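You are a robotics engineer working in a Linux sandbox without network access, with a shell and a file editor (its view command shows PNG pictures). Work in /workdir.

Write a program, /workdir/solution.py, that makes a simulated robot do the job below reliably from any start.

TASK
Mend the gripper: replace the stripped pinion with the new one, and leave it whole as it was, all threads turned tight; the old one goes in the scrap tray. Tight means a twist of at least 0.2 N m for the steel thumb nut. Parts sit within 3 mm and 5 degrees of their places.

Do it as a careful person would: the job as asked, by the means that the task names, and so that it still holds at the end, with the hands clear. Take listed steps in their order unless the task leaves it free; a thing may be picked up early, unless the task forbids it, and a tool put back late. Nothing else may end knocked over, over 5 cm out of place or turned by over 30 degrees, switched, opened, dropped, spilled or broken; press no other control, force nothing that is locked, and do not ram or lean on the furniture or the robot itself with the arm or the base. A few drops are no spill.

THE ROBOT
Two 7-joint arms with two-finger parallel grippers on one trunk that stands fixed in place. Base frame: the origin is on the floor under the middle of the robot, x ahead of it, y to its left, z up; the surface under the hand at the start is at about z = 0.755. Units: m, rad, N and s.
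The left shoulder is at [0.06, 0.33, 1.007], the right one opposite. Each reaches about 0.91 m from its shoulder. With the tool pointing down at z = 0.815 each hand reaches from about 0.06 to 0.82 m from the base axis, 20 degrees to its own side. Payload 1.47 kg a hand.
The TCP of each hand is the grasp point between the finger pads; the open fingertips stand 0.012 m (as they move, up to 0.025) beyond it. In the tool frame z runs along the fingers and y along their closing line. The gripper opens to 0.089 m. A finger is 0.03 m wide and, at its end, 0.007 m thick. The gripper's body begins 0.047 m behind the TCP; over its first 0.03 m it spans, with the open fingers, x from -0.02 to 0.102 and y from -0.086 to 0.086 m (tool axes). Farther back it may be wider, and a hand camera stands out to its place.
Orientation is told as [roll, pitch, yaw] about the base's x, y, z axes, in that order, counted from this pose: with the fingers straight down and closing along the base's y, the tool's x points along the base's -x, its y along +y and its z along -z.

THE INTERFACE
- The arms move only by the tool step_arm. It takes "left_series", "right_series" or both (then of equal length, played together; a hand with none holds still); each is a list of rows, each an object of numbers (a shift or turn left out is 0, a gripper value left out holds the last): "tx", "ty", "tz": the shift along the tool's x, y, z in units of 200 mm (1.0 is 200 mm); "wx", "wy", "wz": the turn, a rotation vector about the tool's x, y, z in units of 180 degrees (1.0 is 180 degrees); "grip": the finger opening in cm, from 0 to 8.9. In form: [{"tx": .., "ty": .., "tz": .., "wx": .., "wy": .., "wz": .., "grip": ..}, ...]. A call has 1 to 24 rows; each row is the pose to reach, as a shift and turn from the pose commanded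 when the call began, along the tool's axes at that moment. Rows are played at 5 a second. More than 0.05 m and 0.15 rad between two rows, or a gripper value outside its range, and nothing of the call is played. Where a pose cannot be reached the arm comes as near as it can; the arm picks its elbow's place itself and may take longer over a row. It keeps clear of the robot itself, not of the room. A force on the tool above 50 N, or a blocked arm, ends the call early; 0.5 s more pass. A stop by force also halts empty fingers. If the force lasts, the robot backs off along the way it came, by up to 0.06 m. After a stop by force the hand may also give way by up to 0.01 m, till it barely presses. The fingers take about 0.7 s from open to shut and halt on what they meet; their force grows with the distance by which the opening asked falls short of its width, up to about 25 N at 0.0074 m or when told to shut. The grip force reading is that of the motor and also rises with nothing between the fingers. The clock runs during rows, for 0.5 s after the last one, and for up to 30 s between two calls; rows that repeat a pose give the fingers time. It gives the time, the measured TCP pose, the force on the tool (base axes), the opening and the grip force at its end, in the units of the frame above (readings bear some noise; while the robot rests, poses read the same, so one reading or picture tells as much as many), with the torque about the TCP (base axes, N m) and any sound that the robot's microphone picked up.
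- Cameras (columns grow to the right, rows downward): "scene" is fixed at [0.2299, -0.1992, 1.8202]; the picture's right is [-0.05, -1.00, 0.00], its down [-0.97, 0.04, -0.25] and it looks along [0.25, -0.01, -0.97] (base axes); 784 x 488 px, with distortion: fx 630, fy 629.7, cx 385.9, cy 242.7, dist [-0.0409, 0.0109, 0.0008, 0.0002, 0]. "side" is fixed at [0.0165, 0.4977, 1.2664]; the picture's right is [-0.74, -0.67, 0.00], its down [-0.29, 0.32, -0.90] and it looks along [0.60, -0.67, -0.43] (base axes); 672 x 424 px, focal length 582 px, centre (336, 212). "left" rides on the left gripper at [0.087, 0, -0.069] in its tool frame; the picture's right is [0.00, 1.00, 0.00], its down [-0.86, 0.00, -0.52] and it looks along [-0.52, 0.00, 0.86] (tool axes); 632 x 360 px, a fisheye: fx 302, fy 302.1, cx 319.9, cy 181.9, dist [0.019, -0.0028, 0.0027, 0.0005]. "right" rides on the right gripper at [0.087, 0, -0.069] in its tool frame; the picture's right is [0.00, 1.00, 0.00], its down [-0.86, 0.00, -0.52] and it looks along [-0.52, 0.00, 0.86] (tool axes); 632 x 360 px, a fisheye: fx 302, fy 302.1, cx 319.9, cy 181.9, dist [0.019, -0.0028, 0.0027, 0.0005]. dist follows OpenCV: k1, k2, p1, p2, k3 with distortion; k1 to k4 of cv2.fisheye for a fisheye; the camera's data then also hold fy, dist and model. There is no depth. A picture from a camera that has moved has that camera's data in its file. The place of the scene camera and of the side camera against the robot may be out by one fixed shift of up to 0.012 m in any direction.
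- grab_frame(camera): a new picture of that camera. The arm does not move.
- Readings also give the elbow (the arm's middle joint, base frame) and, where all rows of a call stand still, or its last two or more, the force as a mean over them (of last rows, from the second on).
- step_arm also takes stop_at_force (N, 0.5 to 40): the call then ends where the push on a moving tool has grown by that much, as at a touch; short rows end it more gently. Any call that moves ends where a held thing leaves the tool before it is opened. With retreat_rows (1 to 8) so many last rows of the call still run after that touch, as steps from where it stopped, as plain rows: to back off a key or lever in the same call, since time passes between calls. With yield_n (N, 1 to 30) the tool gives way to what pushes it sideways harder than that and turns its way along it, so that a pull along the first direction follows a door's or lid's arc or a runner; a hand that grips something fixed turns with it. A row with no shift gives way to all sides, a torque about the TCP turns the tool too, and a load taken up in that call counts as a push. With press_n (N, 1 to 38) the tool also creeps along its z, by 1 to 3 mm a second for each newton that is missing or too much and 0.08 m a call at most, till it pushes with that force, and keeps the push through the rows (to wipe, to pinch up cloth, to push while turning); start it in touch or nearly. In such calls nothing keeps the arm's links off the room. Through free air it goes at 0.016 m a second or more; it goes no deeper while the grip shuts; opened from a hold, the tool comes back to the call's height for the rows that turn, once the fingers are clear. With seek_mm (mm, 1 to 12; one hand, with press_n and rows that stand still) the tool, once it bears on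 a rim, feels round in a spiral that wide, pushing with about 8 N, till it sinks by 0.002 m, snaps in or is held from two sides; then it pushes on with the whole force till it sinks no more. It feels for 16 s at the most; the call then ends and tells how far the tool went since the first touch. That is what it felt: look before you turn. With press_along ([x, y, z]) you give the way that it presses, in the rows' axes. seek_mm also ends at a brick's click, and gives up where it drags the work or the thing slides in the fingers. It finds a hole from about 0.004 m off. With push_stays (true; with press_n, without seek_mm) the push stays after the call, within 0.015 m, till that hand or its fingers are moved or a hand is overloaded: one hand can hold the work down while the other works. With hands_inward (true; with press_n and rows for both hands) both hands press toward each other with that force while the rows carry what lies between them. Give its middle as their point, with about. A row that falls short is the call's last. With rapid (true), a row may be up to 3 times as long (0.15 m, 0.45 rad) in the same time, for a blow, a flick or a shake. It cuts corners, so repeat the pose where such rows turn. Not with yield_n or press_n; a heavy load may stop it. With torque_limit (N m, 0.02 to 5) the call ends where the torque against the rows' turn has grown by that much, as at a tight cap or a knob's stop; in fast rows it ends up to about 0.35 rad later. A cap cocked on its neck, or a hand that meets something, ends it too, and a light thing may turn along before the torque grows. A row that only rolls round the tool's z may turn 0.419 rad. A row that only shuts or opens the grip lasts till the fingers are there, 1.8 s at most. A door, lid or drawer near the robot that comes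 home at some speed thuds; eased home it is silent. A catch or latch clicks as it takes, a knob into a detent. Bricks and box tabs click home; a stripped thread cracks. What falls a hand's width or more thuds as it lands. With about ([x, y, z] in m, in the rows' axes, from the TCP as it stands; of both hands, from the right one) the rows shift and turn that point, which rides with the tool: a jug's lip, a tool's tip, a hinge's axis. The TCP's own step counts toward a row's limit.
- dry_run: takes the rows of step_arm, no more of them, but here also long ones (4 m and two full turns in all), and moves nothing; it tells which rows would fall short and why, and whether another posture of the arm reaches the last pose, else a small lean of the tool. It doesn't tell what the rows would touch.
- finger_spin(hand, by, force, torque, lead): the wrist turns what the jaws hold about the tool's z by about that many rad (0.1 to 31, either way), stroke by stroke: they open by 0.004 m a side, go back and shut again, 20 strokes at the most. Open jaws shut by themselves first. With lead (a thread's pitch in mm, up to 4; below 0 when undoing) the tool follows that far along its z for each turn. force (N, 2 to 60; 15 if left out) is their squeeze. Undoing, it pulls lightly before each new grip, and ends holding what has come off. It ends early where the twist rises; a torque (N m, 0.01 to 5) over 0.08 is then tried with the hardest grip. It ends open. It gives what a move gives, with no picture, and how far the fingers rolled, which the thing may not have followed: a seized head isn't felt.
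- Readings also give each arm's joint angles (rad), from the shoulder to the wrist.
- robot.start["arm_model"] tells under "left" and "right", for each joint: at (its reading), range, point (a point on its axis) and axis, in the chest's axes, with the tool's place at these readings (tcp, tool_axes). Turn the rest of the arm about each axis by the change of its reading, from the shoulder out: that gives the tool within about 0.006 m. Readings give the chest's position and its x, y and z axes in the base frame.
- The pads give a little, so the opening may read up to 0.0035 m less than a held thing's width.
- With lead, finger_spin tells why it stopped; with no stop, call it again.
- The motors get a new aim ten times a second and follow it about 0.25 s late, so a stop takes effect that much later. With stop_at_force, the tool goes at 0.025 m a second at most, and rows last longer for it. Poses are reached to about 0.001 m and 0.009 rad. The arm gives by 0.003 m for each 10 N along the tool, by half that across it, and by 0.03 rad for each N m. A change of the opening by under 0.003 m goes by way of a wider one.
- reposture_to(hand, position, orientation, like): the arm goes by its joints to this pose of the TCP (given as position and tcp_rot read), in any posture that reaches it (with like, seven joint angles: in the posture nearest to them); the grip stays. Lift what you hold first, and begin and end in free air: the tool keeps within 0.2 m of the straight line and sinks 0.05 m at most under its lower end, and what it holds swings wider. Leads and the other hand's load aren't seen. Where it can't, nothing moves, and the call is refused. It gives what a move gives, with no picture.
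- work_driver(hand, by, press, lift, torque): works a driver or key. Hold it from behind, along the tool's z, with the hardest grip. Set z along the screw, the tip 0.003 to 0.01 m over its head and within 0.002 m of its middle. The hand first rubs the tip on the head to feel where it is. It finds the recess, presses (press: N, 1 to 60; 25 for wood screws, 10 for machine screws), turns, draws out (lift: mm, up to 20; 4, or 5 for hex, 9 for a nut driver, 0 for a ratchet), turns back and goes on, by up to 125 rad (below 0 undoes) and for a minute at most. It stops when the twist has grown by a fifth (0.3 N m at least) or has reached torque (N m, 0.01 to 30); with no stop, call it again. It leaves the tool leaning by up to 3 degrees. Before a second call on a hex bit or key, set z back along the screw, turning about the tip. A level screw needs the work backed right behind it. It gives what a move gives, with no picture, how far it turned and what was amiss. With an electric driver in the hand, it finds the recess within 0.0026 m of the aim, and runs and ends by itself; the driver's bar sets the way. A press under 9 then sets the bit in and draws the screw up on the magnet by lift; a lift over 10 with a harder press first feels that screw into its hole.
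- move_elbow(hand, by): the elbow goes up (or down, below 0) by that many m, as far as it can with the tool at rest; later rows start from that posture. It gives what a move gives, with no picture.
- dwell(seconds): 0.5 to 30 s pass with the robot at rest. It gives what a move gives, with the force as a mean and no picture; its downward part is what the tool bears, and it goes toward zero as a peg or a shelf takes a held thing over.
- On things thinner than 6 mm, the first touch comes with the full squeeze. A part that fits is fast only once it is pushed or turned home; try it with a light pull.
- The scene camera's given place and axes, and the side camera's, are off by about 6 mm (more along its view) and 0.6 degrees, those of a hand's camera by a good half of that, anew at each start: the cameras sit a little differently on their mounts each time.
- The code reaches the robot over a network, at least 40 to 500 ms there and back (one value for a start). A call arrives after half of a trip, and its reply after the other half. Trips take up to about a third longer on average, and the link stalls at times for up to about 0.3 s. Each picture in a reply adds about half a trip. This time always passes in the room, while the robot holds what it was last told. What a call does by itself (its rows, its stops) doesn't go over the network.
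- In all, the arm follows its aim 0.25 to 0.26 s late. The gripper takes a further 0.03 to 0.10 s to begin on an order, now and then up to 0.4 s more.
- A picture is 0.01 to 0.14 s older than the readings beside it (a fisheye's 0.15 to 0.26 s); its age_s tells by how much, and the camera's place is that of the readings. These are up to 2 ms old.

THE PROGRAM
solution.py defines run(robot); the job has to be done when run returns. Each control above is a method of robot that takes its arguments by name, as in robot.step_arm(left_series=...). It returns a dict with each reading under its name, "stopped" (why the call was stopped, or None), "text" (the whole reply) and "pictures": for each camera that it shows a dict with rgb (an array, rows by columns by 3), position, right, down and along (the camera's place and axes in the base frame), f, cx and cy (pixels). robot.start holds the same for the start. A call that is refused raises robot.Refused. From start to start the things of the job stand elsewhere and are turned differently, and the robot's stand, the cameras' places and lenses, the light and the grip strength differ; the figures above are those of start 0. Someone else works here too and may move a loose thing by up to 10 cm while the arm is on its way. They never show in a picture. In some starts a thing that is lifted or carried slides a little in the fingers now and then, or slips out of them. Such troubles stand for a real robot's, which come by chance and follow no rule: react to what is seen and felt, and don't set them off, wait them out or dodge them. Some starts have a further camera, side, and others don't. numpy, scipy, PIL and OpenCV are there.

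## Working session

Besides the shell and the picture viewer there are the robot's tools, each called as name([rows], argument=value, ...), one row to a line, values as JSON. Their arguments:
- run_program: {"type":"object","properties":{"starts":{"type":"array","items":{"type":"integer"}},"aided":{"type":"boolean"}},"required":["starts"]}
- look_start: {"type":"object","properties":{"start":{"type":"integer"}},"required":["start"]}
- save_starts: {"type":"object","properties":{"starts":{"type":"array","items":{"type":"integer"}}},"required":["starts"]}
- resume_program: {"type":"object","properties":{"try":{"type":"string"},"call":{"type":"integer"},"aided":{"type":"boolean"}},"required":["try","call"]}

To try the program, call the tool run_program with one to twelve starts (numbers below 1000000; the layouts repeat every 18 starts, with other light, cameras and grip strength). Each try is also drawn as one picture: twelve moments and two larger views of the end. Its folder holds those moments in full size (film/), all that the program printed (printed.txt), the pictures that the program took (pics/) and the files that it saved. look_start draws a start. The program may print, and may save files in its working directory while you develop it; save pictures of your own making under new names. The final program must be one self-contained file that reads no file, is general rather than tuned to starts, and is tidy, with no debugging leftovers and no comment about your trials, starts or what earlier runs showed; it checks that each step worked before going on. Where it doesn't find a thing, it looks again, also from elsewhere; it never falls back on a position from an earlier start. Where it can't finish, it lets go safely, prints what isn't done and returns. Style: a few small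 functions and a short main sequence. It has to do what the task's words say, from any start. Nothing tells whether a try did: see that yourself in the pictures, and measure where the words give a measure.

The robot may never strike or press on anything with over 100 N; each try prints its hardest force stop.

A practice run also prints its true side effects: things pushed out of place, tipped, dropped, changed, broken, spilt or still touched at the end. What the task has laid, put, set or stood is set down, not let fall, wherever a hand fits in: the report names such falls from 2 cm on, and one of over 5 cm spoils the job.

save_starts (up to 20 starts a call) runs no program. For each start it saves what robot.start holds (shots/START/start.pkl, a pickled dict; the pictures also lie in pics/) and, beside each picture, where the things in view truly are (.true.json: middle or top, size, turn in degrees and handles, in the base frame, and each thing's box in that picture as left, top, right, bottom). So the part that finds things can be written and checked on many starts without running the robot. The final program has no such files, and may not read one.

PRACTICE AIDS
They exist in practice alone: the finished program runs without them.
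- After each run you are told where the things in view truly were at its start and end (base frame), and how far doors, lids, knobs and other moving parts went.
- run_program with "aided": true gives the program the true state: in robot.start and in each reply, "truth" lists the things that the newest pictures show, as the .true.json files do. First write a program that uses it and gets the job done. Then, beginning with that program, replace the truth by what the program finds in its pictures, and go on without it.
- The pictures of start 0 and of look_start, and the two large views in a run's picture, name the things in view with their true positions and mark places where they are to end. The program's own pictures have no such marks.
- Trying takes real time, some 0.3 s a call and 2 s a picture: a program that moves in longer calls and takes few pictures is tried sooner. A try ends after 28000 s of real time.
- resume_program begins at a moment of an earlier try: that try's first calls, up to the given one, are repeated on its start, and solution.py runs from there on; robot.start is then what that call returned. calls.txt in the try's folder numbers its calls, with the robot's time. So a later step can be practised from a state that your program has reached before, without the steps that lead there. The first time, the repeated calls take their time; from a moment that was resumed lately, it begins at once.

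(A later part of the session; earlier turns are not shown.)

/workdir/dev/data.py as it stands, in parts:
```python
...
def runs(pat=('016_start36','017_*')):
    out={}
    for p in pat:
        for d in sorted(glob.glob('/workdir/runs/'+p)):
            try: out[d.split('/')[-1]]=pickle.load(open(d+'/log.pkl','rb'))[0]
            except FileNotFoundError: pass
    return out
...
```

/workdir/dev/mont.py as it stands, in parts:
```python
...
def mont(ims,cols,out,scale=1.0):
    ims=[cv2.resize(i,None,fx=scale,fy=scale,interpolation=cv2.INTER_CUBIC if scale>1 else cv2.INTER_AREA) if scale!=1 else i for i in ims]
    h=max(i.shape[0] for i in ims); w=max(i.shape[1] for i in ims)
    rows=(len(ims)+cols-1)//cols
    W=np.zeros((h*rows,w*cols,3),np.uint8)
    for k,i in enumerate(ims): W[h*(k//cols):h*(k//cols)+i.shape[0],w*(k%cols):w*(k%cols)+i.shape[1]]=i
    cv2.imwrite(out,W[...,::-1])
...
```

```bash
cd /workdir && cat dev/job0.py
```

```text
import pickle
from dataclasses import dataclass

@dataclass(frozen=True)
class Kind:
    width: float
    height: float
    radius: float
    hold: float
    seat: float
    entry: float
    period: float

NUT = Kind(0.0258, 0.014, 0.013, 0.028, 0.107, 0.120, 0)
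BRIDGE = Kind(0.0278, 0.009, 0.066, 0.0268, 0.098, 0.120, np.pi)
SLEEVE = Kind(0.0165, 0.013, 0.008, 0.0272, 0.084, 0.107, 0)
PINION = Kind(0.0195, 0.024, 0.018, 0.038, 0.060, 0.107, np.pi / 2)
STUD = 0.052
TRAVEL = 0.178
REACH = 0.672
GAP = 0.013
FRAME = [((-0.047, -0.068, 0), (0.047, 0.068, 0.072)), ((-0.016, -0.068, 0), (0.016, 0.068, 0.122)),
         ((-0.117, -0.042, 0), (-0.04, 0.042, 0.075)), ((0.04, -0.037, 0), (0.071, 0.037, 0.078)),
         ((-0.047, -0.087, 0), (0.081, 0.087, 0.008))]

@dataclass(eq=False)
class Part:
    name: str
    kind: Kind
    home: np.ndarray
    place: np.ndarray
    yaw: float = np.pi / 2

LOG = []
def note(*a):
    with open('notes.txt', 'a') as f: print(*a, file=f)

class Spy:
    def __init__(s, robot):
        s.r = robot; s.start = robot.start; s.Refused = robot.Refused; s.known = {}; s.last = robot.start
    def __getattr__(s, name):
        def call(**kw):
            r = getattr(s.r, name)(**kw)
            if name != 'grab_frame': s.last = r
            side = 'left' if 'left_series' in kw or kw.get('hand') == 'left' or kw.get('camera') == 'left' else 'right'
            if r.get('stopped'): note('   STOP', s.last['t'], r['stopped'][:70])
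            p = np.array(s.last[side + '_position']); nuts = 0
            line = []
            for o in r.get('truth', []):
                if 'centre' not in o or o['name'] in ('gripper leaflet', 'milk jug'): continue
                c = np.array(o['centre'])
                line.append((o['name'], *np.round(c, 4).tolist(), o.get('yaw'), o.get('tilt')))
            CALLS.append((name, side, {k: v for k, v in kw.items() if not k.endswith('series')}, s.last['t'], p, s.last[side + '_tcp_rot'], s.last[side + '_gripper_width'], s.last[side + '_contact_force'], r.get('stopped'), line, s.last[side+'_elbow']))
            AIMS.append({k: v for k, v in kw.items() if k.endswith('series')})
            return r
        return call
CALLS = []; AIMS = []

def snap(hand, tag, **more):
    r = hand.robot.grab_frame(camera=hand.side)
    pic = dict(r['pictures'][hand.side], tag=tag, p=hand.position, R=hand.axes, w=hand.width, truth=r.get('truth'), side=hand.side, call=len(CALLS), **more)
    LOG.append(pic)
    return pic

def locate(bench, part, near, radius, tag):
    pic = snap(bench.hand, tag, part=part.name, near=np.array(near))
    best = None
    for o in pic['truth']:
        if o['name'] == part.name:
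            c = np.array(o['centre'], float)
            if any(q is not part and q.name == part.name and np.linalg.norm((q.place - c)[:2]) < 0.008 for q in bench.parts): continue
            d = np.linalg.norm((c - near)[:2])
            if d < radius and (best is None or d < best[0]): best = d, c, o
    if best is None:
        note('  look', tag, part.name, 'not seen'); return None
    d, c, o = best
    place = c - part.kind.height / 2 * UP
    note('  look', tag, part.name, 'off', np.round(1000 * (place - near), 1).tolist(), 'yaw', o['yaw'], 'tilt', o.get('tilt'))
    pic['true'] = o
    return place, np.radians(o['yaw']), o.get('tilt') or 0

class Bench:
    pass

def hand_points(opening):
    fingers = [(x, s * (opening / 2 + y), z) for x in (-0.015, 0, 0.015) for s in (-1, 1)
               for y, z in ((0, 0.0246), (0.008, 0.0246), (0.014, 0), (0.028, -0.02))]
    body = [(x, y, z) for x in np.linspace(-0.025, 0.105, 7) for y in np.linspace(-0.07, 0.07, 7) for z in (-0.047, -0.09, -0.14, -0.2)]
    return np.array(fingers + body)

def obstacles(bench, but=None):
    origin = np.r_[bench.shaft, bench.table]
    boxes = [(origin + low, origin + high) for low, high in FRAME] + bench.clutter
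    for part in bench.parts:
        if part is not but and part.place[2] < bench.table + 0.02:
            half = np.abs([np.cos(part.yaw), np.sin(part.yaw)]) * (part.kind.radius - 0.014) + 0.014 if part.kind is BRIDGE else np.full(2, part.kind.radius)
            boxes.append((part.place - [*half, 0], part.place + [*half, part.kind.height]))
    return np.array(boxes)

def clearance(boxes, place, heading, opening):
    points = (place + hand_points(opening) @ tool_axes(heading).T)[:, None]
    outside = np.maximum(boxes[:, 0] - points, points - boxes[:, 1])
    return (np.linalg.norm(np.maximum(outside, 0), axis=-1) + np.minimum(outside.max(-1), 0)).min()

def best_heading(bench, hand, part, place, yaw=0.0):
    step = part.kind.period if part.kind is BRIDGE else np.radians(15)
    headings = yaw + step * np.arange(-24, 25)
    headings = headings[np.abs(headings - hand.azimuth(place)) < WRIST_RANGE]
    boxes = obstacles(bench, part)
    room = np.array([clearance(boxes, place + part.kind.hold * UP, h, part.kind.width + GAP) for h in headings])
    best = np.argmax(np.minimum(room, 0.02) - 0.002 * np.abs(headings - np.pi / 2))
    return headings[best], room[best]

def rise(bench, hand):
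    hand.move(np.r_[hand.aim[:2], max(hand.aim[2], bench.table + TRAVEL)])

def travel(bench, hand, place, heading, grip=None):
    if hand.aim[2] < bench.table + TRAVEL - 0.002: rise(bench, hand)
    goal = np.r_[place[:2], bench.table + TRAVEL]
    boxes = np.array(bench.clutter)
    if min(clearance(boxes, pose[:3], pose[3], 0.04) for pose in hand.line(goal, heading)) < 0.015:
        note('  via')
        front = np.r_[bench.shaft - [0.12, 0], goal[2]]
        limit = hand.azimuth(front) + np.array([-1, 1]) * (WRIST_RANGE + 0.1)
        hand.move(front, np.clip(hand.heading, *limit))
        hand.move(front, np.clip(heading, *limit))
    hand.move(goal, heading, grip=grip)

def check_held(hand, part):
    if abs(hand.width - part.kind.width) > 0.003:
        raise Trouble(f"the {part.name} is not in the fingers ({hand.width})")

def grasp(bench, hand, part, heading):
    hand.settle(part.place + (part.kind.hold + part.kind.height + 0.003) * UP, heading, grip=part.kind.width + GAP)
    if hand.feel(part.place[2] + part.kind.hold):
        raise Trouble(f"the fingers met something at the {part.name}")
    hand.settle(part.place + part.kind.hold * UP)
    hand.grip(0)
    check_held(hand, part)

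def held(bench, part):
    hand = bench.hand
    check_held(hand, part)
    seen = locate(bench, part, hand.position - part.kind.hold * UP, 0.05, 'held')
    if seen is None: raise Trouble('not seen in hand')
    return seen

def sweep(bench, part):
    hand = bench.hand
    for du, dv in ((-0.1, 0), (-0.12, -0.2), (-0.12, 0.2), (0.02, 0.05)):
        spot = bench.shaft + [du, dv]
        spot = hand.shoulder[:2] + (spot - hand.shoulder[:2]) * np.clip(hand.distance(spot), 0.3, 0.62) / hand.distance(spot)
        travel(bench, hand, spot, np.pi / 2, grip=0.08)
        hand.move(hand.aim + 0.08 * UP)
        seen = locate(bench, part, part.place, 1.0, 'sweep')
        if seen: return seen
    raise Trouble(f"the {part.name} is not to be seen")

def find(bench, part):
    hand = bench.hand
    for _ in range(4):
        heading, room = best_heading(bench, hand, part, part.place, part.yaw if part.kind is BRIDGE else 0)
        spot = part.place[:2]
        spot = hand.shoulder[:2] + (spot - hand.shoulder[:2]) * np.clip(hand.distance(spot), 0.26, REACH - 0.01) / hand.distance(spot)
        travel(bench, hand, spot, heading, grip=part.kind.width + GAP)
        seen = locate(bench, part, part.place, 0.15, 'high') or sweep(bench, part)
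        moved = np.linalg.norm((seen[0] - part.place)[:2])
        part.place, part.tilt = seen[0], seen[2]
        part.yaw += wrap((seen[1] - part.yaw) * 2) / 2 if part.kind is BRIDGE else seen[1] - part.yaw
        if moved < 0.02: return
    raise Trouble('keeps moving')

def take(bench, part):
    hand = bench.hand
    if part.place is not part.home:
        find(bench, part)
        if part.tilt > 30 and part.tilt < 170: raise SystemExit(f'{part.name} lies tilted {part.tilt} at {part.place}')
        if hand.distance(part.place) > REACH:
            relay(bench, part); find(bench, part)
        heading, room = best_heading(bench, hand, part, part.place, part.yaw if part.kind is BRIDGE else 0)
        note('  heading', np.degrees(heading), room)
        travel(bench, hand, part.place, heading)
        hand.move(part.place + (part.kind.hold + 0.045) * UP)
        seen = locate(bench, part, part.place, 0.01, 'near')
        if not seen: raise Trouble(f"the {part.name} is no longer there")
        part.place = seen[0]
    else:
        heading = np.pi / 2
        travel(bench, hand, part.place, heading, grip=part.kind.width + GAP)
        if not locate(bench, part, part.place, 0.005, 'seat'): raise Trouble('not on its seat')
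    grasp(bench, hand, part, heading)
    if part.place is part.home:
        if part.kind is NUT: unscrew(bench, part)
        part.place = part.home.copy()
    if hand.feel(bench.table + part.kind.entry + part.kind.hold + 0.004 if part.place[2] > bench.table + 0.03 else hand.aim[2] + 0.008, force=10):
        raise Trouble(f"the {part.name} does not lift")
    rise(bench, hand)
    if 4 < held(bench, part)[2] < 176: raise Trouble(f'the {part.name} sits askew')

def relay(bench, part):
    hand, other = bench.hand, bench.other
    note('relay')
    spot = free_spot(bench, part, (hand, other))
    heading, room = best_heading(bench, other, part, part.place, part.yaw if part.kind is BRIDGE else 0)
    park(bench, hand)
    other.swing(np.r_[part.place[:2] - [0.06, 0], bench.table + 0.28], heading)
    travel(bench, other, part.place, heading)
    grasp(bench, other, part, heading)
    set_down(bench, other, part, spot)
    park(bench, other)
    hand.swing(np.r_[spot[:2], bench.table + 0.28], np.pi / 2)

def park(bench, hand):
    hand.move(np.r_[hand.aim[:2] * [0.85, 1], max(hand.aim[2], 1.05)]) if hand.aim[2] < 1.0 else None
    hand.swing(np.array([0.3, hand.sign * 0.55, 1.15]), hand.sign * 1.5)

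def free_spot(bench, part, hands):
    grid = np.stack(np.meshgrid(np.arange(-0.24, 0.2, 0.01), np.arange(-0.4, 0.4, 0.01), indexing='ij'), -1).reshape(-1, 2)
    spots = grid + bench.shaft
    half = np.array([0.014, 0.066]) if part.kind is BRIDGE else np.full(2, part.kind.radius)
    boxes = obstacles(bench, part)[:, :, :2]
    outside = np.maximum(boxes[:, 0] - half - spots[:, None], spots[:, None] - half - boxes[:, 1])
    room = np.minimum(np.linalg.norm(np.maximum(outside, 0), axis=-1).min(1), grid[:, 0] + 0.24 - half[0])
    cost = np.linalg.norm(grid, axis=1) - 8 * np.minimum(room, 0.055)
    for hand in hands:
        cost += 3 * np.maximum(np.abs(hand.distance(spots) - 0.46) - 0.13, 0)
    for index in np.argsort(cost)[:200]:
        spot = np.r_[spots[index], bench.table]
        if clearance(obstacles(bench, part), spot + part.kind.hold * UP, np.pi / 2, part.kind.width + GAP) > 0.015:
            note('  spot', grid[index], room[index])
            return spot
    raise Trouble('no free spot')

def set_down(bench, hand, part, spot):
    travel(bench, hand, spot, np.pi / 2)
    hand.move(spot + (part.kind.hold + 0.025) * UP)
    check_held(hand, part)
    if not hand.feel(spot[2] + part.kind.hold - 0.008, force=3, stride=0.003):
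        raise Trouble(f"the {part.name} touched nothing")
    note('  set', part.name, round(1000 * (hand.position[2] - spot[2] - part.kind.hold), 1))
    hand.grip(part.kind.width + GAP)
    part.place, part.yaw = spot, np.pi / 2
    rise(bench, hand)

def lay_aside(bench, part):
    set_down(bench, bench.hand, part, free_spot(bench, part, [bench.hand]))

def scrap(bench, part):
    hand = bench.hand
    for _ in range(3):
        spot = bench.tray[:2] + (hand.shoulder[:2] - bench.tray[:2]) / hand.distance(bench.tray) * np.clip(hand.distance(bench.tray) - 0.675, 0, 0.03)
        travel(bench, hand, spot, np.pi / 2)
        pic = snap(hand, 'tray')
        tray = np.array([o['top'] for o in pic['truth'] if o['name'] == 'scrap'][0])
        moved, bench.tray = np.linalg.norm(tray - bench.tray), tray
        note('  tray moved', moved)
        if moved < 0.01: break
    set_down(bench, hand, part, np.r_[spot, bench.tray[2]])
    locate(bench, part, part.place, 0.05, 'scrapped')

def stroke_range(hand, place):
    return np.radians(18), min(hand.azimuth(place) + WRIST_RANGE, np.radians(198))

def unscrew(bench, part):
    hand = bench.hand
    low, high = stroke_range(hand, part.home)
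    turned = 0.0
    while turned < 60:
        hand.roll(low - hand.heading, part.kind.width + 0.008)
        hand.roll(high - low, 0, rise=(high - low) / (2 * np.pi) * 0.001)
        check_held(hand, part)
        turned += high - low
        if turned > 37.5:
            if not hand.feel(hand.position[2] + 0.009, force=11, stride=0.003):
                note('  free after', turned); return
            hand.grip(part.kind.width + 0.008)
            hand.settle(part.home + (part.kind.hold + 0.006) * UP)
    raise Trouble('the nut does not come free')

def screw_on(bench, part):
    hand = bench.hand
    low, high = stroke_range(hand, part.home)
    turned = 0.0
    while turned < 60:
        before = hand.heading
        seated = not hand.roll(low - hand.heading, 0, rise=(low - hand.heading) / (2 * np.pi) * 0.001, torque_limit=0.15)
        turned += before - hand.heading
        check_held(hand, part)
        hand.roll(high - hand.heading, part.kind.width + 0.008)
        if seated: break
    note('  seated after', turned, hand.position - part.home)
    hand.settle(part.home + part.kind.hold * UP)
    hand.grip(0)
    stopped = not hand.roll(-0.9, 0, stride=0.04, torque_limit=0.24)
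    note('  limit', stopped, np.degrees(high - hand.heading), hand.read('gripper_force'), [(o['centre'], o['yaw']) for o in hand.reading['truth'] if o['name'] == part.name])
    hand.roll(-0.4, 0, stride=0.04)
    note('  tight', hand.read('moment'), [(o['centre'], o['yaw']) for o in hand.reading['truth'] if o['name'] == part.name])

def fit(bench, part):
    hand, kind = bench.hand, part.kind
    heading = np.pi / 2
    travel(bench, hand, part.home, heading)
    for _ in range(2):
        place, yaw, tilt = held(bench, part)
        offset = hand.axes.T @ (place - hand.position)
        if kind.period:
            heading = hand.heading + (np.pi / 2 - yaw + kind.period / 2) % kind.period - kind.period / 2
            if heading > hand.azimuth(part.home) + WRIST_RANGE - 0.15: heading -= kind.period
        over = np.r_[part.home[:2], bench.table + kind.entry + 0.004] - tool_axes(heading) @ offset
        if 4 < tilt < 176: raise Trouble(f'the {part.name} sits askew')
        hand.settle(over, heading)
        break
    if kind.period: held(bench, part)
    seat = part.home[2] + offset[2] + (0.006 if kind is NUT else 0)
    met = hand.feel(seat - 0.004, force=6)
    note('  fit', part.name, met, round(1000 * (hand.position[2] - seat), 1))
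    if hand.position[2] > bench.table + kind.entry + offset[2] - 0.003:
        hand.play([np.r_[hand.aim, hand.heading, 0]] * 2, press_n=10, seek_mm=5)
        note('  seek', round(1000 * (hand.position[2] - seat), 1))
    for _ in range(2):
        if hand.position[2] < seat + 0.002: break
        swing = np.radians(8 if kind is PINION else 2.5) * np.sin(np.linspace(0, 2 * np.pi, 21)[1:])
        hand.play([np.r_[hand.aim, hand.heading + s, 0] for s in swing], press_n=8)
        note('  wiggle', round(1000 * (hand.position[2] - seat), 1))
    check_held(hand, part)
    if hand.position[2] > seat + 0.002: raise Trouble(f"the {part.name} does not go home")
    if kind is NUT: screw_on(bench, part)
    hand.grip(kind.width + GAP - 0.003)
    part.place, part.yaw = part.home, np.pi / 2
    rise(bench, hand)
    locate(bench, part, part.home, 0.01, 'fitted')

def let_go(bench, part):
    hand = bench.hand
    hand.adopt(hand.reading)
    if part.kind.width - 0.005 < hand.width < part.kind.width + 0.005 and hand.read('gripper_force') > 8:
        hand.feel(bench.table + TRAVEL, force=15)
        lay_aside(bench, part)
    else:
        rise(bench, hand)
        snap(hand, 'lost', part=part.name)
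        if part.place is not part.home: part.place = np.r_[hand.aim[:2], bench.table]

def transfer(bench, part, put):
    for _ in range(5):
        note('transfer', part.name, put.__name__, bench.hand.reading['t'])
        try:
            take(bench, part)
            return put(bench, part)
        except Trouble as trouble:
            print(bench.hand.reading['t'], trouble); note('TROUBLE', trouble)
            let_go(bench, part)
    raise Trouble(f"gave up on the {part.name}")

def set_up(robot):
    bench = Bench()
    truth = {o['name']: o for o in robot.start['truth']}
    B = np.array(truth['bearing bridge']['centre'])
    hand, other = sorted((Hand(robot, s) for s in ('left', 'right')), key=lambda h: h.distance(B))
    bench.hand, bench.other, bench.shaft, bench.table, bench.clutter = hand, other, B[:2], 0.755, []
    park(bench, other)
    for camera in robot.start['pictures']:
        if camera in ('scene', 'side'):
            r = robot.grab_frame(camera=camera); LOG.append(dict(r['pictures'][camera], tag=camera, truth=r['truth']))
    C = np.r_[B[:2], 0.87]
    hand.swing(C + [-0.14, 0.0, 0.17], np.radians(100))
    for tag, d, hd in [('survey', [-0.14, 0.0, 0.17], 100), ('survey', [-0.14, -0.22, 0.17], 90), ('survey', [-0.12, 0.12, 0.17], 90), ('cal', [0, 0.0, 0.13], 20), ('cal', [0, 0.02, 0.06], 20), ('cal', [0, -0.01, 0.06], 75), ('cal', [-0.02, 0, 0.07], 180)]:
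        p = C + d
        p[:2] = hand.shoulder[:2] + (p - hand.shoulder)[:2] * np.clip(hand.distance(p), 0.28, 0.64) / hand.distance(p)
        hand.move(p, min(np.radians(hd), hand.azimuth(p) + WRIST_RANGE))
        pic = snap(hand, tag)
        truth.update({o['name']: o for o in pic['truth']})
    leaf = np.array(truth['gripper leaflet']['centre'])
    bench.clutter = [(np.r_[leaf[:2] + [-0.09 + 0.045 * k, -0.22], 0.755], np.r_[leaf[:2] + [0.1, 0.215], 0.755 + 0.088 * (k + 1)]) for k in range(3)]
    bench.tray = np.array(truth['scrap']['top'])
    bench.clutter.append((bench.tray - [0.07, 0.07, 0.004], bench.tray + [0.07, 0.07, 0.024]))
    def part(name, kind, v=0.0):
        home = np.r_[B[:2] + [0, v], bench.table + kind.seat]
        return Part(name, kind, home, home)
    bench.parts = [part('steel thumb nut', NUT, STUD), part('steel thumb nut', NUT, -STUD), part('bearing bridge', BRIDGE), part('bronze sleeve', SLEEVE), part('stripped pinion', PINION), part('pinion', PINION)]
    bench.parts[-1].place = np.array(truth['pinion']['centre']) - 0.012 * UP
    travel(bench, hand, B + [0, 0.02, 0], np.pi / 2, grip=0)
    hand.move(np.r_[hand.aim[:2], 0.90]); hand.feel(0.87, force=2, stride=0.002); note('touch', hand.position)
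    rise(bench, hand)
    return bench

def run(robot):
    robot = Spy(robot)
    try:
        bench = set_up(robot)
        left, right, bridge, sleeve, old, new = bench.parts
        for part in (left, right, bridge, sleeve):
            transfer(bench, part, lay_aside)
        transfer(bench, old, scrap)
        for part in (new, sleeve, bridge, right, left):
            transfer(bench, part, fit)
        bench.hand.move(np.r_[bench.shaft - [0.05, 0], 1.0], np.pi / 2, grip=0.08); snap(bench.hand, 'end')
        print('done')
    except (Trouble, SystemExit) as trouble:
        print('NOT DONE', trouble)
        snap(bench.hand, 'end')
    finally:
        pickle.dump((LOG, CALLS), open('log.pkl', 'wb')); pickle.dump(AIMS, open('aims.pkl', 'wb'))
```

```bash
cd /workdir && cat dev/v.py dev/ev1.py dev/data.py dev/cam.py dev/mont.py
```

```text
import cv2
import numpy as np
from scipy import ndimage, optimize
from scipy.spatial.transform import Rotation


class View:
    """A picture and its camera; `mount` corrects the camera's given place and axes."""

    def __init__(self, picture, mount=np.zeros(6)):
        given = np.column_stack([picture[axis] for axis in ("right", "down", "along")])
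        self.picture = picture
        self.position = picture["position"] + given @ mount[:3]
        self.axes = given @ Rotation.from_rotvec(mount[3:]).as_matrix()

    def project(self, points):
        lens = self.picture
        x, y, z = np.moveaxis((points - self.position) @ self.axes, -1, 0)
        k = lens.get("dist", np.zeros(5))
        if lens.get("model") == "fisheye":
            angle = np.arctan2(np.hypot(x, y), z)
            spot = (x + 1j * y) / (np.hypot(x, y) + 1e-12) * angle * np.polyval([*k[3::-1], 1], angle ** 2)
        else:
            spot = (x + 1j * y) / np.maximum(z, 1e-3)
            spot = spot * np.polyval([k[1], k[0], 1], np.abs(spot) ** 2)
        return np.stack([lens["cx"] + lens["f"] * spot.real, lens["cy"] + lens.get("fy", lens["f"]) * spot.imag], -1)

    def plan(self, middle, cells, step):
        """The level plane through `middle` as seen from above: rows along x, columns along y, black where unseen."""
        x, y = np.mgrid[-cells:cells + 1, -cells:cells + 1] * step
        spots = self.project(middle + np.dstack([x, y, 0 * x])).astype(np.float32)
        return cv2.remap(self.picture["rgb"].astype(np.float32), spots, None, cv2.INTER_CUBIC).clip(0)


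def slopes(plan, blur):
    """The slope of the log brightness per cell, as complex numbers."""
    level = ndimage.gaussian_filter(np.log(plan.mean(-1) + 15), blur)
    along_x, along_y = np.gradient(level)
    return along_x + 1j * along_y


def edge_field(plan, step):
    """Slopes scaled by those around them, so that faint and strong edges count alike."""
    slope = slopes(plan, 0.0004 / step) / (1000 * step)
    return slope / np.sqrt(ndimage.gaussian_filter(np.abs(slope) ** 2, 0.001 / step) + EPS ** 2)
EPS = 0.03


def circle(radius, middle=0.0):
    normals = np.exp(2j * np.pi * np.arange(48) / 48)
    return middle + radius * normals, normals


def polygon(corners, count):
    ends = np.roll(corners, -1)
    along = (np.arange(count) + 0.5) / count
    return (corners[:, None] + np.outer(ends - corners, along)).ravel(), np.repeat(-1j * np.exp(1j * np.angle(ends - corners)), count)


def rectangle(length, width):
    return polygon(np.array([length + 1j * width, -length + 1j * width, -length - 1j * width, length - 1j * width]) / 2, 16)


def teeth(root=0.0140 + 0.0018j, tip=0.0178 + 0.0007j):
    tooth = np.array([np.conj(root), np.conj(tip), tip, root])
    return polygon(np.outer(np.exp(2j * np.pi * np.arange(16) / 16), tooth).ravel(), 3)


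def agreement(field, outline, hole, yaw, step):
    """For each cell, how well the edges around it follow an outline; a hole has to be darker than its rim."""
    points, normals = (np.exp(1j * yaw) * values for values in outline)
    if not hole:
        field, normals = field ** 2, normals ** 2
    size = int(np.abs(points).max() / step) + 2
    kernel = np.zeros((2 * size + 1, 2 * size + 1), complex)
    rows, columns = points.real / step + size, points.imag / step + size
    for row, column in ((rows.astype(int) + i, columns.astype(int) + j) for i in (0, 1) for j in (0, 1)):
        np.add.at(kernel, (row, column), normals * (1 - abs(rows - row)) * (1 - abs(columns - column)) / len(points))
    return sum(cv2.filter2D(part(field).astype(np.float32), -1, part(kernel).astype(np.float32), borderType=cv2.BORDER_CONSTANT)
               for part in (np.real, np.imag))
# learn radii from radial gradient profiles; camera calibration with truth
import sys; sys.path.insert(0,'/workdir/dev')
from data import *; from v import *
def fine(view,shape,place,yaw=0.0,turn=False,half=0.008,step=0.0005,R=0.07):
    ext=max(np.abs(o[0]).max() for z,o,h in shape)
    cells=int((half+ext)/step)+6
    F={z:edge_field(view.plan(place+[0,0,z],cells,step),step) for z in {s[0] for s in shape}}
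    S=sum(agreement(F[z],o,h,yaw,step) for z,o,h in shape)/len(shape)
    n=int(half/step); W=S[cells-n:cells+n+1,cells-n:cells+n+1]
    i,j=np.unravel_index(W.argmax(),W.shape); x0=np.array([(i-n)*step,(j-n)*step,yaw])
    def sc(x,each=False):
        t=[]
        for z,(p,nn),h in shape:
            q=(x[0]+1j*x[1]+p*np.exp(1j*x[2]))/step
            f=ndimage.map_coordinates(F[z],[q.real+cells,q.imag+cells],order=1)*np.conj(nn*np.exp(1j*x[2]))
            t.append((f if h else f*f).real.mean())
        return t if each else np.mean(t)
    scale=np.array([0.001,0.001,0.03*turn])
    r=optimize.minimize(lambda d:-sc(x0+d*scale),np.zeros(3),method='Nelder-Mead',options=dict(initial_simplex=np.r_[np.zeros((1,3)),0.5*np.eye(3)],xatol=0.02,fatol=1e-4))
    x=x0+r.x*scale
    return place+[x[0],x[1],0],x[2],sc(x,True)
if __name__=='__main__':
    R=runs()
    for name,tag in [('steel thumb nut','near'),('steel thumb nut','seat'),('bronze sleeve','near'),('bronze sleeve','held'),('pinion','near'),('bearing bridge','near')]:
        prof=[]
        for r,L in R.items():
            for l in L:
                if l['tag']==tag and l.get('part')==name and 'true' in l and l['true']['tilt']<3:
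                    p=np.array(l['true']['centre'])+[0,0,H[name]/2]; v=View(l)
                    sh={'steel thumb nut':[(0,circle(.0033),1),(0,circle(.013),0)],'bronze sleeve':[(0,circle(.0048),1),(0,circle(.0083),0)],'pinion':[(0,rectangle(.009,.009),1)],'bearing bridge':[(0,circle(.0045),1)]}[name]
                    yaw=np.radians(l['true']['yaw'])
                    q,_,s=fine(v,sh,p,yaw)
                    step=0.0002
                    if name=='pinion':
                        M=cv2.getRotationMatrix2D((120,120),-l['true']['yaw'],1)
                        prof.append([cv2.warpAffine(v.plan(q-[0,0,dz],120,step),M,(241,241)) for dz in (0,0.011,0.012,0.013,0.014,0.015)]); continue
                    F=edge_field(v.plan(q,100,step),step)
                    row=[]
                    for rad in np.arange(0.002,0.016,0.0001):
                        pp,nn=circle(rad); f=ndimage.map_coordinates(F,[pp.real/step+100,pp.imag/step+100],order=1)*np.conj(nn); row.append((f*f).real.mean())
                    prof.append(row)
        if name=='pinion':
            from mont import mont
            m=np.mean(prof,0); m=(m-m.min())/(m.max()-m.min())*255; mont(list(m.astype(np.uint8)),3,'view/a.png',2); continue
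        m=np.mean(prof,0); print(name,tag,len(prof),[(round(2+0.1*i,1),round(m[i],2)) for i in range(1,len(m)-1) if m[i]>m[i-1] and m[i]>m[i+1] and m[i]>0.2])
import pickle,glob,numpy as np
def runs(pat=('016_start36','017_*')):
    out={}
    for p in pat:
        for d in sorted(glob.glob('/workdir/runs/'+p)):
            try: out[d.split('/')[-1]]=pickle.load(open(d+'/log.pkl','rb'))[0]
            except FileNotFoundError: pass
    return out
H={'steel thumb nut':.014,'bearing bridge':.009,'bronze sleeve':.013,'pinion':.024,'stripped pinion':.024}
import numpy as np, cv2
def project(c,P):
    d=np.asarray(P,float)-c['position']
    x,y,z=d@c['right'],d@c['down'],d@c['along']
    k=c.get('dist')
    if c.get('model')=='fisheye':
        r=np.hypot(x,y)+1e-12; th=np.arctan2(r,z); t2=th*th
        s=th*(1+t2*(k[0]+t2*(k[1]+t2*(k[2]+t2*k[3]))))/r
        u,v=x*s,y*s
    else:
        z=np.maximum(z,1e-3); u,v=x/z,y/z
        if k is not None:
            r2=u*u+v*v; g=1+r2*(k[0]+r2*(k[1]+r2*k[4]))
            u,v=u*g+2*k[2]*u*v+k[3]*(r2+2*u*u), v*g+k[2]*(r2+2*v*v)+2*k[3]*u*v
    return np.stack([c['cx']+c['f']*u,c['cy']+c.get('fy',c['f'])*v],-1)
def ortho(c,ctr,z,hx,hy,res):
    xs=ctr[0]+np.arange(hx,-hx,-res); ys=ctr[1]+np.arange(hy,-hy,-res)
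    X,Y=np.meshgrid(xs,ys,indexing='ij')
    uv=project(c,np.stack([X,Y,np.full_like(X,z)],-1)).astype(np.float32)
    return cv2.remap(c['rgb'],uv[...,0],uv[...,1],cv2.INTER_CUBIC)
import sys,cv2,numpy as np
def mont(ims,cols,out,scale=1.0):
    ims=[cv2.resize(i,None,fx=scale,fy=scale,interpolation=cv2.INTER_CUBIC if scale>1 else cv2.INTER_AREA) if scale!=1 else i for i in ims]
    h=max(i.shape[0] for i in ims); w=max(i.shape[1] for i in ims)
    rows=(len(ims)+cols-1)//cols
    W=np.zeros((h*rows,w*cols,3),np.uint8)
    for k,i in enumerate(ims): W[h*(k//cols):h*(k//cols)+i.shape[0],w*(k%cols):w*(k%cols)+i.shape[1]]=i
    cv2.imwrite(out,W[...,::-1])
if __name__=='__main__':
    mont([cv2.imread(f)[...,::-1] for f in sys.argv[4:]],int(sys.argv[2]),sys.argv[1],float(sys.argv[3]))
```

```bash
cd /workdir && cat > dev/show.py <<'E'
import sys; sys.path.insert(0,'/workdir/dev')
from data import *; from mont import mont
import cv2
run=sys.argv[1]; tags=sys.argv[2].split(','); cols=int(sys.argv[3]); sc=float(sys.argv[4])
ims=[]
for r,L in runs((run,)).items():
    for i,l in enumerate(L):
        if l['tag'] in tags or l['tag']+':'+str(l.get('part')) in tags or str(i) in tags:
            im=l['rgb'].copy(); cv2.putText(im,f"{r[-7:]} {i} {l['tag']} {l.get('part','')}",(4,16),0,0.55,(255,255,0),2); ims.append(im)
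print(len(ims)); mont(ims,cols,'view/a.png',sc)
E
python dev/show.py 017_start37 scene,side,survey,cal 3 0.85
```

```text
9
```

View /workdir/view/a.png

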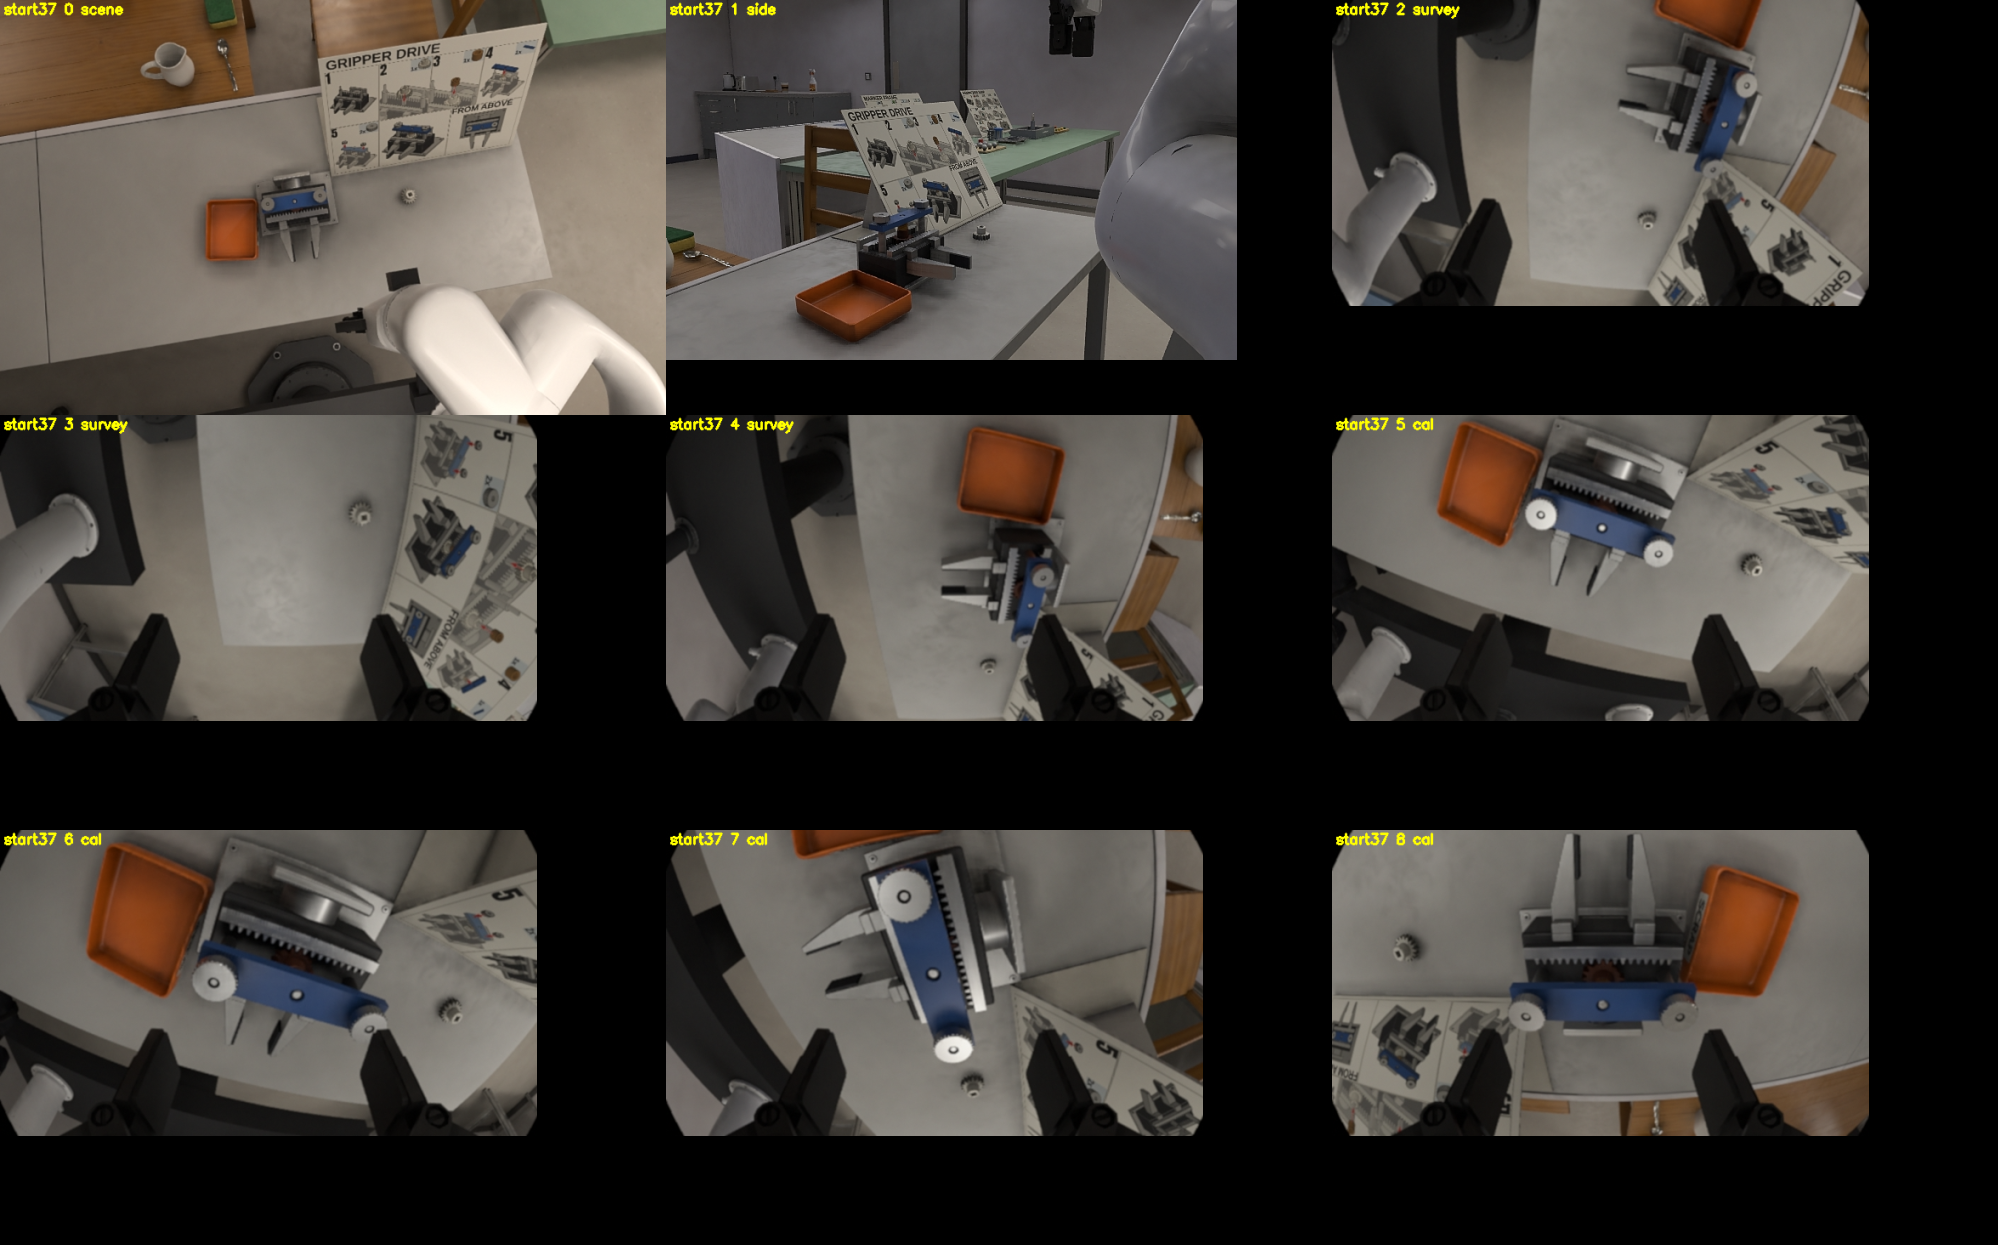

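```bash
cd /workdir && python dev/show.py 017_start37 seat,held,high,near,fitted,tray,scrapped,end 7 0.45
```

```text
40
```

View /workdir/view/a.png

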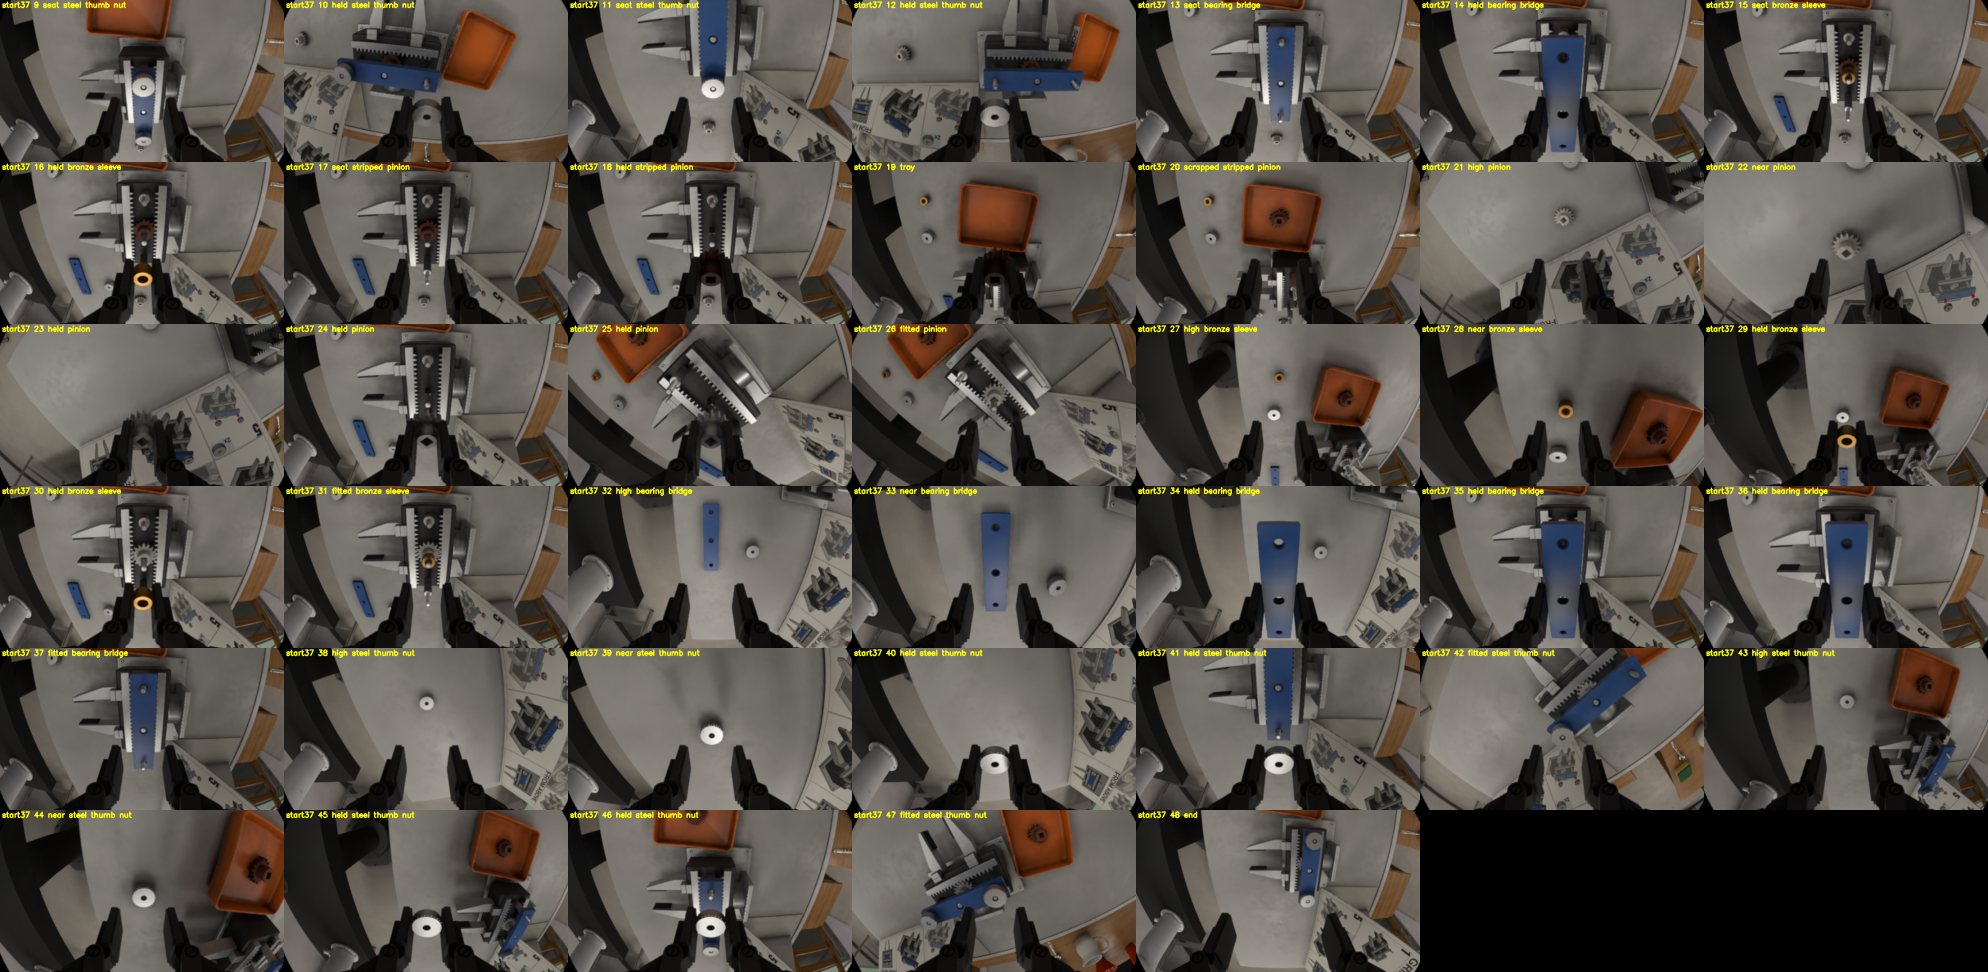

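```bash
cd /workdir && cat dev/tr.py; python - <<'E'
import pickle,json,glob,numpy as np
for i in range(18):
    s=pickle.load(open(f'shots/{i}/start.pkl','rb'))
    print(i,np.round(s['left_position'],2),np.round(s['right_position'],2),np.round(s['pictures']['scene']['position'],2),list(s['pictures']), s['pictures']['scene']['rgb'].shape, round(s['pictures']['scene']['f']), s['pictures']['left']['rgb'].shape, round(s['pictures']['left']['f']), s['pictures']['left'].get('model'), np.round(s['chest position'],3))
print(s['pictures']['scene'].keys())
print(json.load(open('shots/0/pics/000_scene.true.json')) if glob.glob('shots/0/pics/000_scene.true.json') else glob.glob('shots/0/pics/*'))
E
```

```text
import json,glob,pickle,numpy as np
def truth(i):
    d={}
    for f in glob.glob(f'/workdir/shots/{i}/pics/*.true.json'):
        for o in json.load(open(f))['things']:
            c=o.get('centre',o.get('top'))
            d.setdefault(o['name'],{})[str(c)]=(np.array(c),o['yaw'])
    return {k:list(v.values()) for k,v in d.items()}
0 [0.38 0.09 1.1 ] [ 0.41 -0.28  1.07] [ 0.23 -0.2   1.82] ['scene', 'right', 'left', 'side'] (488, 784, 3) 630 (360, 632, 3) 302 fisheye [-0.     0.     1.007]
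1 [0.38 0.1  1.08] [ 0.39 -0.25  1.1 ] [ 0.73 -0.17  1.76] ['scene', 'right', 'left', 'side'] (488, 784, 3) 630 (360, 632, 3) 302 fisheye [-0.    -0.     1.007]
2 [0.35 0.17 1.14] [ 0.37 -0.14  1.14] [ 0.48 -0.04  1.82] ['scene', 'right', 'left', 'side'] (488, 784, 3) 560 (360, 632, 3) 302 fisheye [-0.    -0.     1.007]
3 [0.39 0.25 1.12] [ 0.38 -0.1   1.07] [ 0.31 -0.01  1.82] ['scene', 'right', 'left', 'side'] (488, 784, 3) 620 (360, 632, 3) 302 fisheye [ 0.    -0.     1.007]
4 [0.38 0.09 1.12] [ 0.36 -0.16  1.13] [0.43 0.16 1.78] ['scene', 'right', 'left', 'side'] (488, 784, 3) 482 (360, 632, 3) 302 fisheye [-0.    -0.     1.007]
5 [0.36 0.55 1.09] [0.38 0.08 1.06] [0.14 0.36 1.78] ['scene', 'right', 'left', 'side'] (488, 784, 3) 630 (360, 632, 3) 302 fisheye [-0.     0.     1.007]
6 [0.37 0.14 1.15] [ 0.36 -0.15  1.15] [ 0.51 -0.01  1.82] ['scene', 'right', 'left', 'side'] (488, 784, 3) 445 (360, 632, 3) 302 fisheye [-0.     0.     1.007]
7 [0.38 0.1  1.09] [ 0.35 -0.17  1.12] [ 0.09 -0.82  1.49] ['scene', 'right', 'left', 'side'] (488, 784, 3) 602 (360, 632, 3) 302 fisheye [ 0.    -0.     1.007]
8 [0.42 0.19 1.08] [ 0.37 -0.12  1.16] [ 0.82 -0.17  1.76] ['scene', 'right', 'left', 'side'] (488, 784, 3) 622 (360, 632, 3) 302 fisheye [-0.    -0.     1.007]
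9 [0.36 0.17 1.12] [ 0.34 -0.19  1.14] [ 0.32 -0.08  1.83] ['scene', 'right', 'left', 'side'] (488, 784, 3) 629 (360, 632, 3) 302 fisheye [0.    0.    1.007]
10 [0.41 0.21 1.08] [ 0.37 -0.12  1.16] [0.09 0.05 2.13] ['scene', 'right', 'left', 'side'] (488, 784, 3) 630 (360, 632, 3) 302 fisheye [ 0.    -0.     1.007]
11 [0.38 0.08 1.08] [ 0.37 -0.28  1.08] [ 0.34 -0.25  1.83] ['scene', 'right', 'left', 'side'] (488, 784, 3) 630 (360, 632, 3) 302 fisheye [0.    0.    1.007]
12 [0.38 0.08 1.14] [ 0.38 -0.26  1.11] [ 0.39 -0.32  1.82] ['scene', 'right', 'left', 'side'] (488, 784, 3) 536 (360, 632, 3) 302 fisheye [0.    0.    1.007]
13 [0.38 0.09 1.11] [ 0.43 -0.25  1.09] [0.41 0.04 1.8 ] ['scene', 'right', 'left', 'side'] (488, 784, 3) 499 (360, 632, 3) 302 fisheye [0.    0.    1.007]
14 [0.39 0.06 1.14] [ 0.41 -0.21  1.07] [ 0.03 -0.09  1.77] ['scene', 'right', 'left', 'side'] (488, 784, 3) 630 (360, 632, 3) 302 fisheye [-0.     0.     1.007]
15 [0.4  0.23 1.08] [ 0.46 -0.07  1.16] [0.72 0.02 2.14] ['scene', 'right', 'left', 'side'] (488, 784, 3) 630 (360, 632, 3) 302 fisheye [ 0.    -0.     1.007]
16 [0.36 0.15 1.1 ] [ 0.42 -0.19  1.08] [ 0.17 -0.77  1.38] ['scene', 'right', 'left', 'side'] (488, 784, 3) 619 (360, 632, 3) 302 fisheye [0.    0.    1.007]
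17 [0.37 0.14 1.14] [ 0.42 -0.2   1.06] [-0.02 -0.05  2.09] ['scene', 'right', 'left', 'side'] (488, 784, 3) 630 (360, 632, 3) 302 fisheye [ 0.    -0.     1.007]
dict_keys(['position', 'right', 'down', 'along', 'f', 'cx', 'cy', 'fy', 'dist', 'model', 'age_s', 'rgb'])
{'time_s': 0.0, 'things': [{'name': 'pinion', 'centre': [0.458, -0.209, 0.767], 'size': [0.036, 0.036, 0.024], 'yaw': 110.0, 'tilt': 0, 'foot_top_z': [0.755, 0.779], 'box': [373, 259, 394, 280]}, {'name': 'bronze sleeve', 'centre': [0.62, -0.12, 0.845], 'size': [0.017, 0.016, 0.013], 'yaw': -90.0, 'tilt': 0, 'foot_top_z': [0.839, 0.852]}, {'name': 'bearing bridge', 'centre': [0.62, -0.12, 0.857], 'size': [0.132, 0.028, 0.009], 'yaw': -90.0, 'tilt': 0, 'foot_top_z': [0.853, 0.862], 'box': [283, 150, 366, 171]}, {'name': 'steel thumb nut', 'centre': [0.62, -0.068, 0.869], 'size': [0.026, 0.026, 0.014], 'yaw': -90.0, 'tilt': 0, 'foot_top_z': [0.862, 0.876], 'box': [282, 149, 300, 167]}, {'name': 'steel thumb nut', 'centre': [0.62, -0.172, 0.869], 'size': [0.026, 0.026, 0.014], 'yaw': -90.0, 'tilt': 0, 'foot_top_z': [0.862, 0.876], 'box': [348, 147, 365, 165]}, {'name': 'stripped pinion', 'centre': [0.62, -0.12, 0.827], 'size': [0.036, 0.036, 0.024], 'yaw': -90.0, 'tilt': 0, 'foot_top_z': [0.815, 0.839], 'box': [316, 169, 337, 178]}, {'name': 'scrap', 'top': [0.58, 0.09, 0.759], 'size': [0.124, 0.104], 'yaw': -90.0}, {'name': 'scrap tray', 'centre': [0.58, 0.09, 0.769], 'size': [0.13, 0.11, 0.028], 'yaw': -90.0, 'tilt': 0, 'foot_top_z': [0.755, 0.783], 'box': [167, 172, 247, 239]}]}
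```

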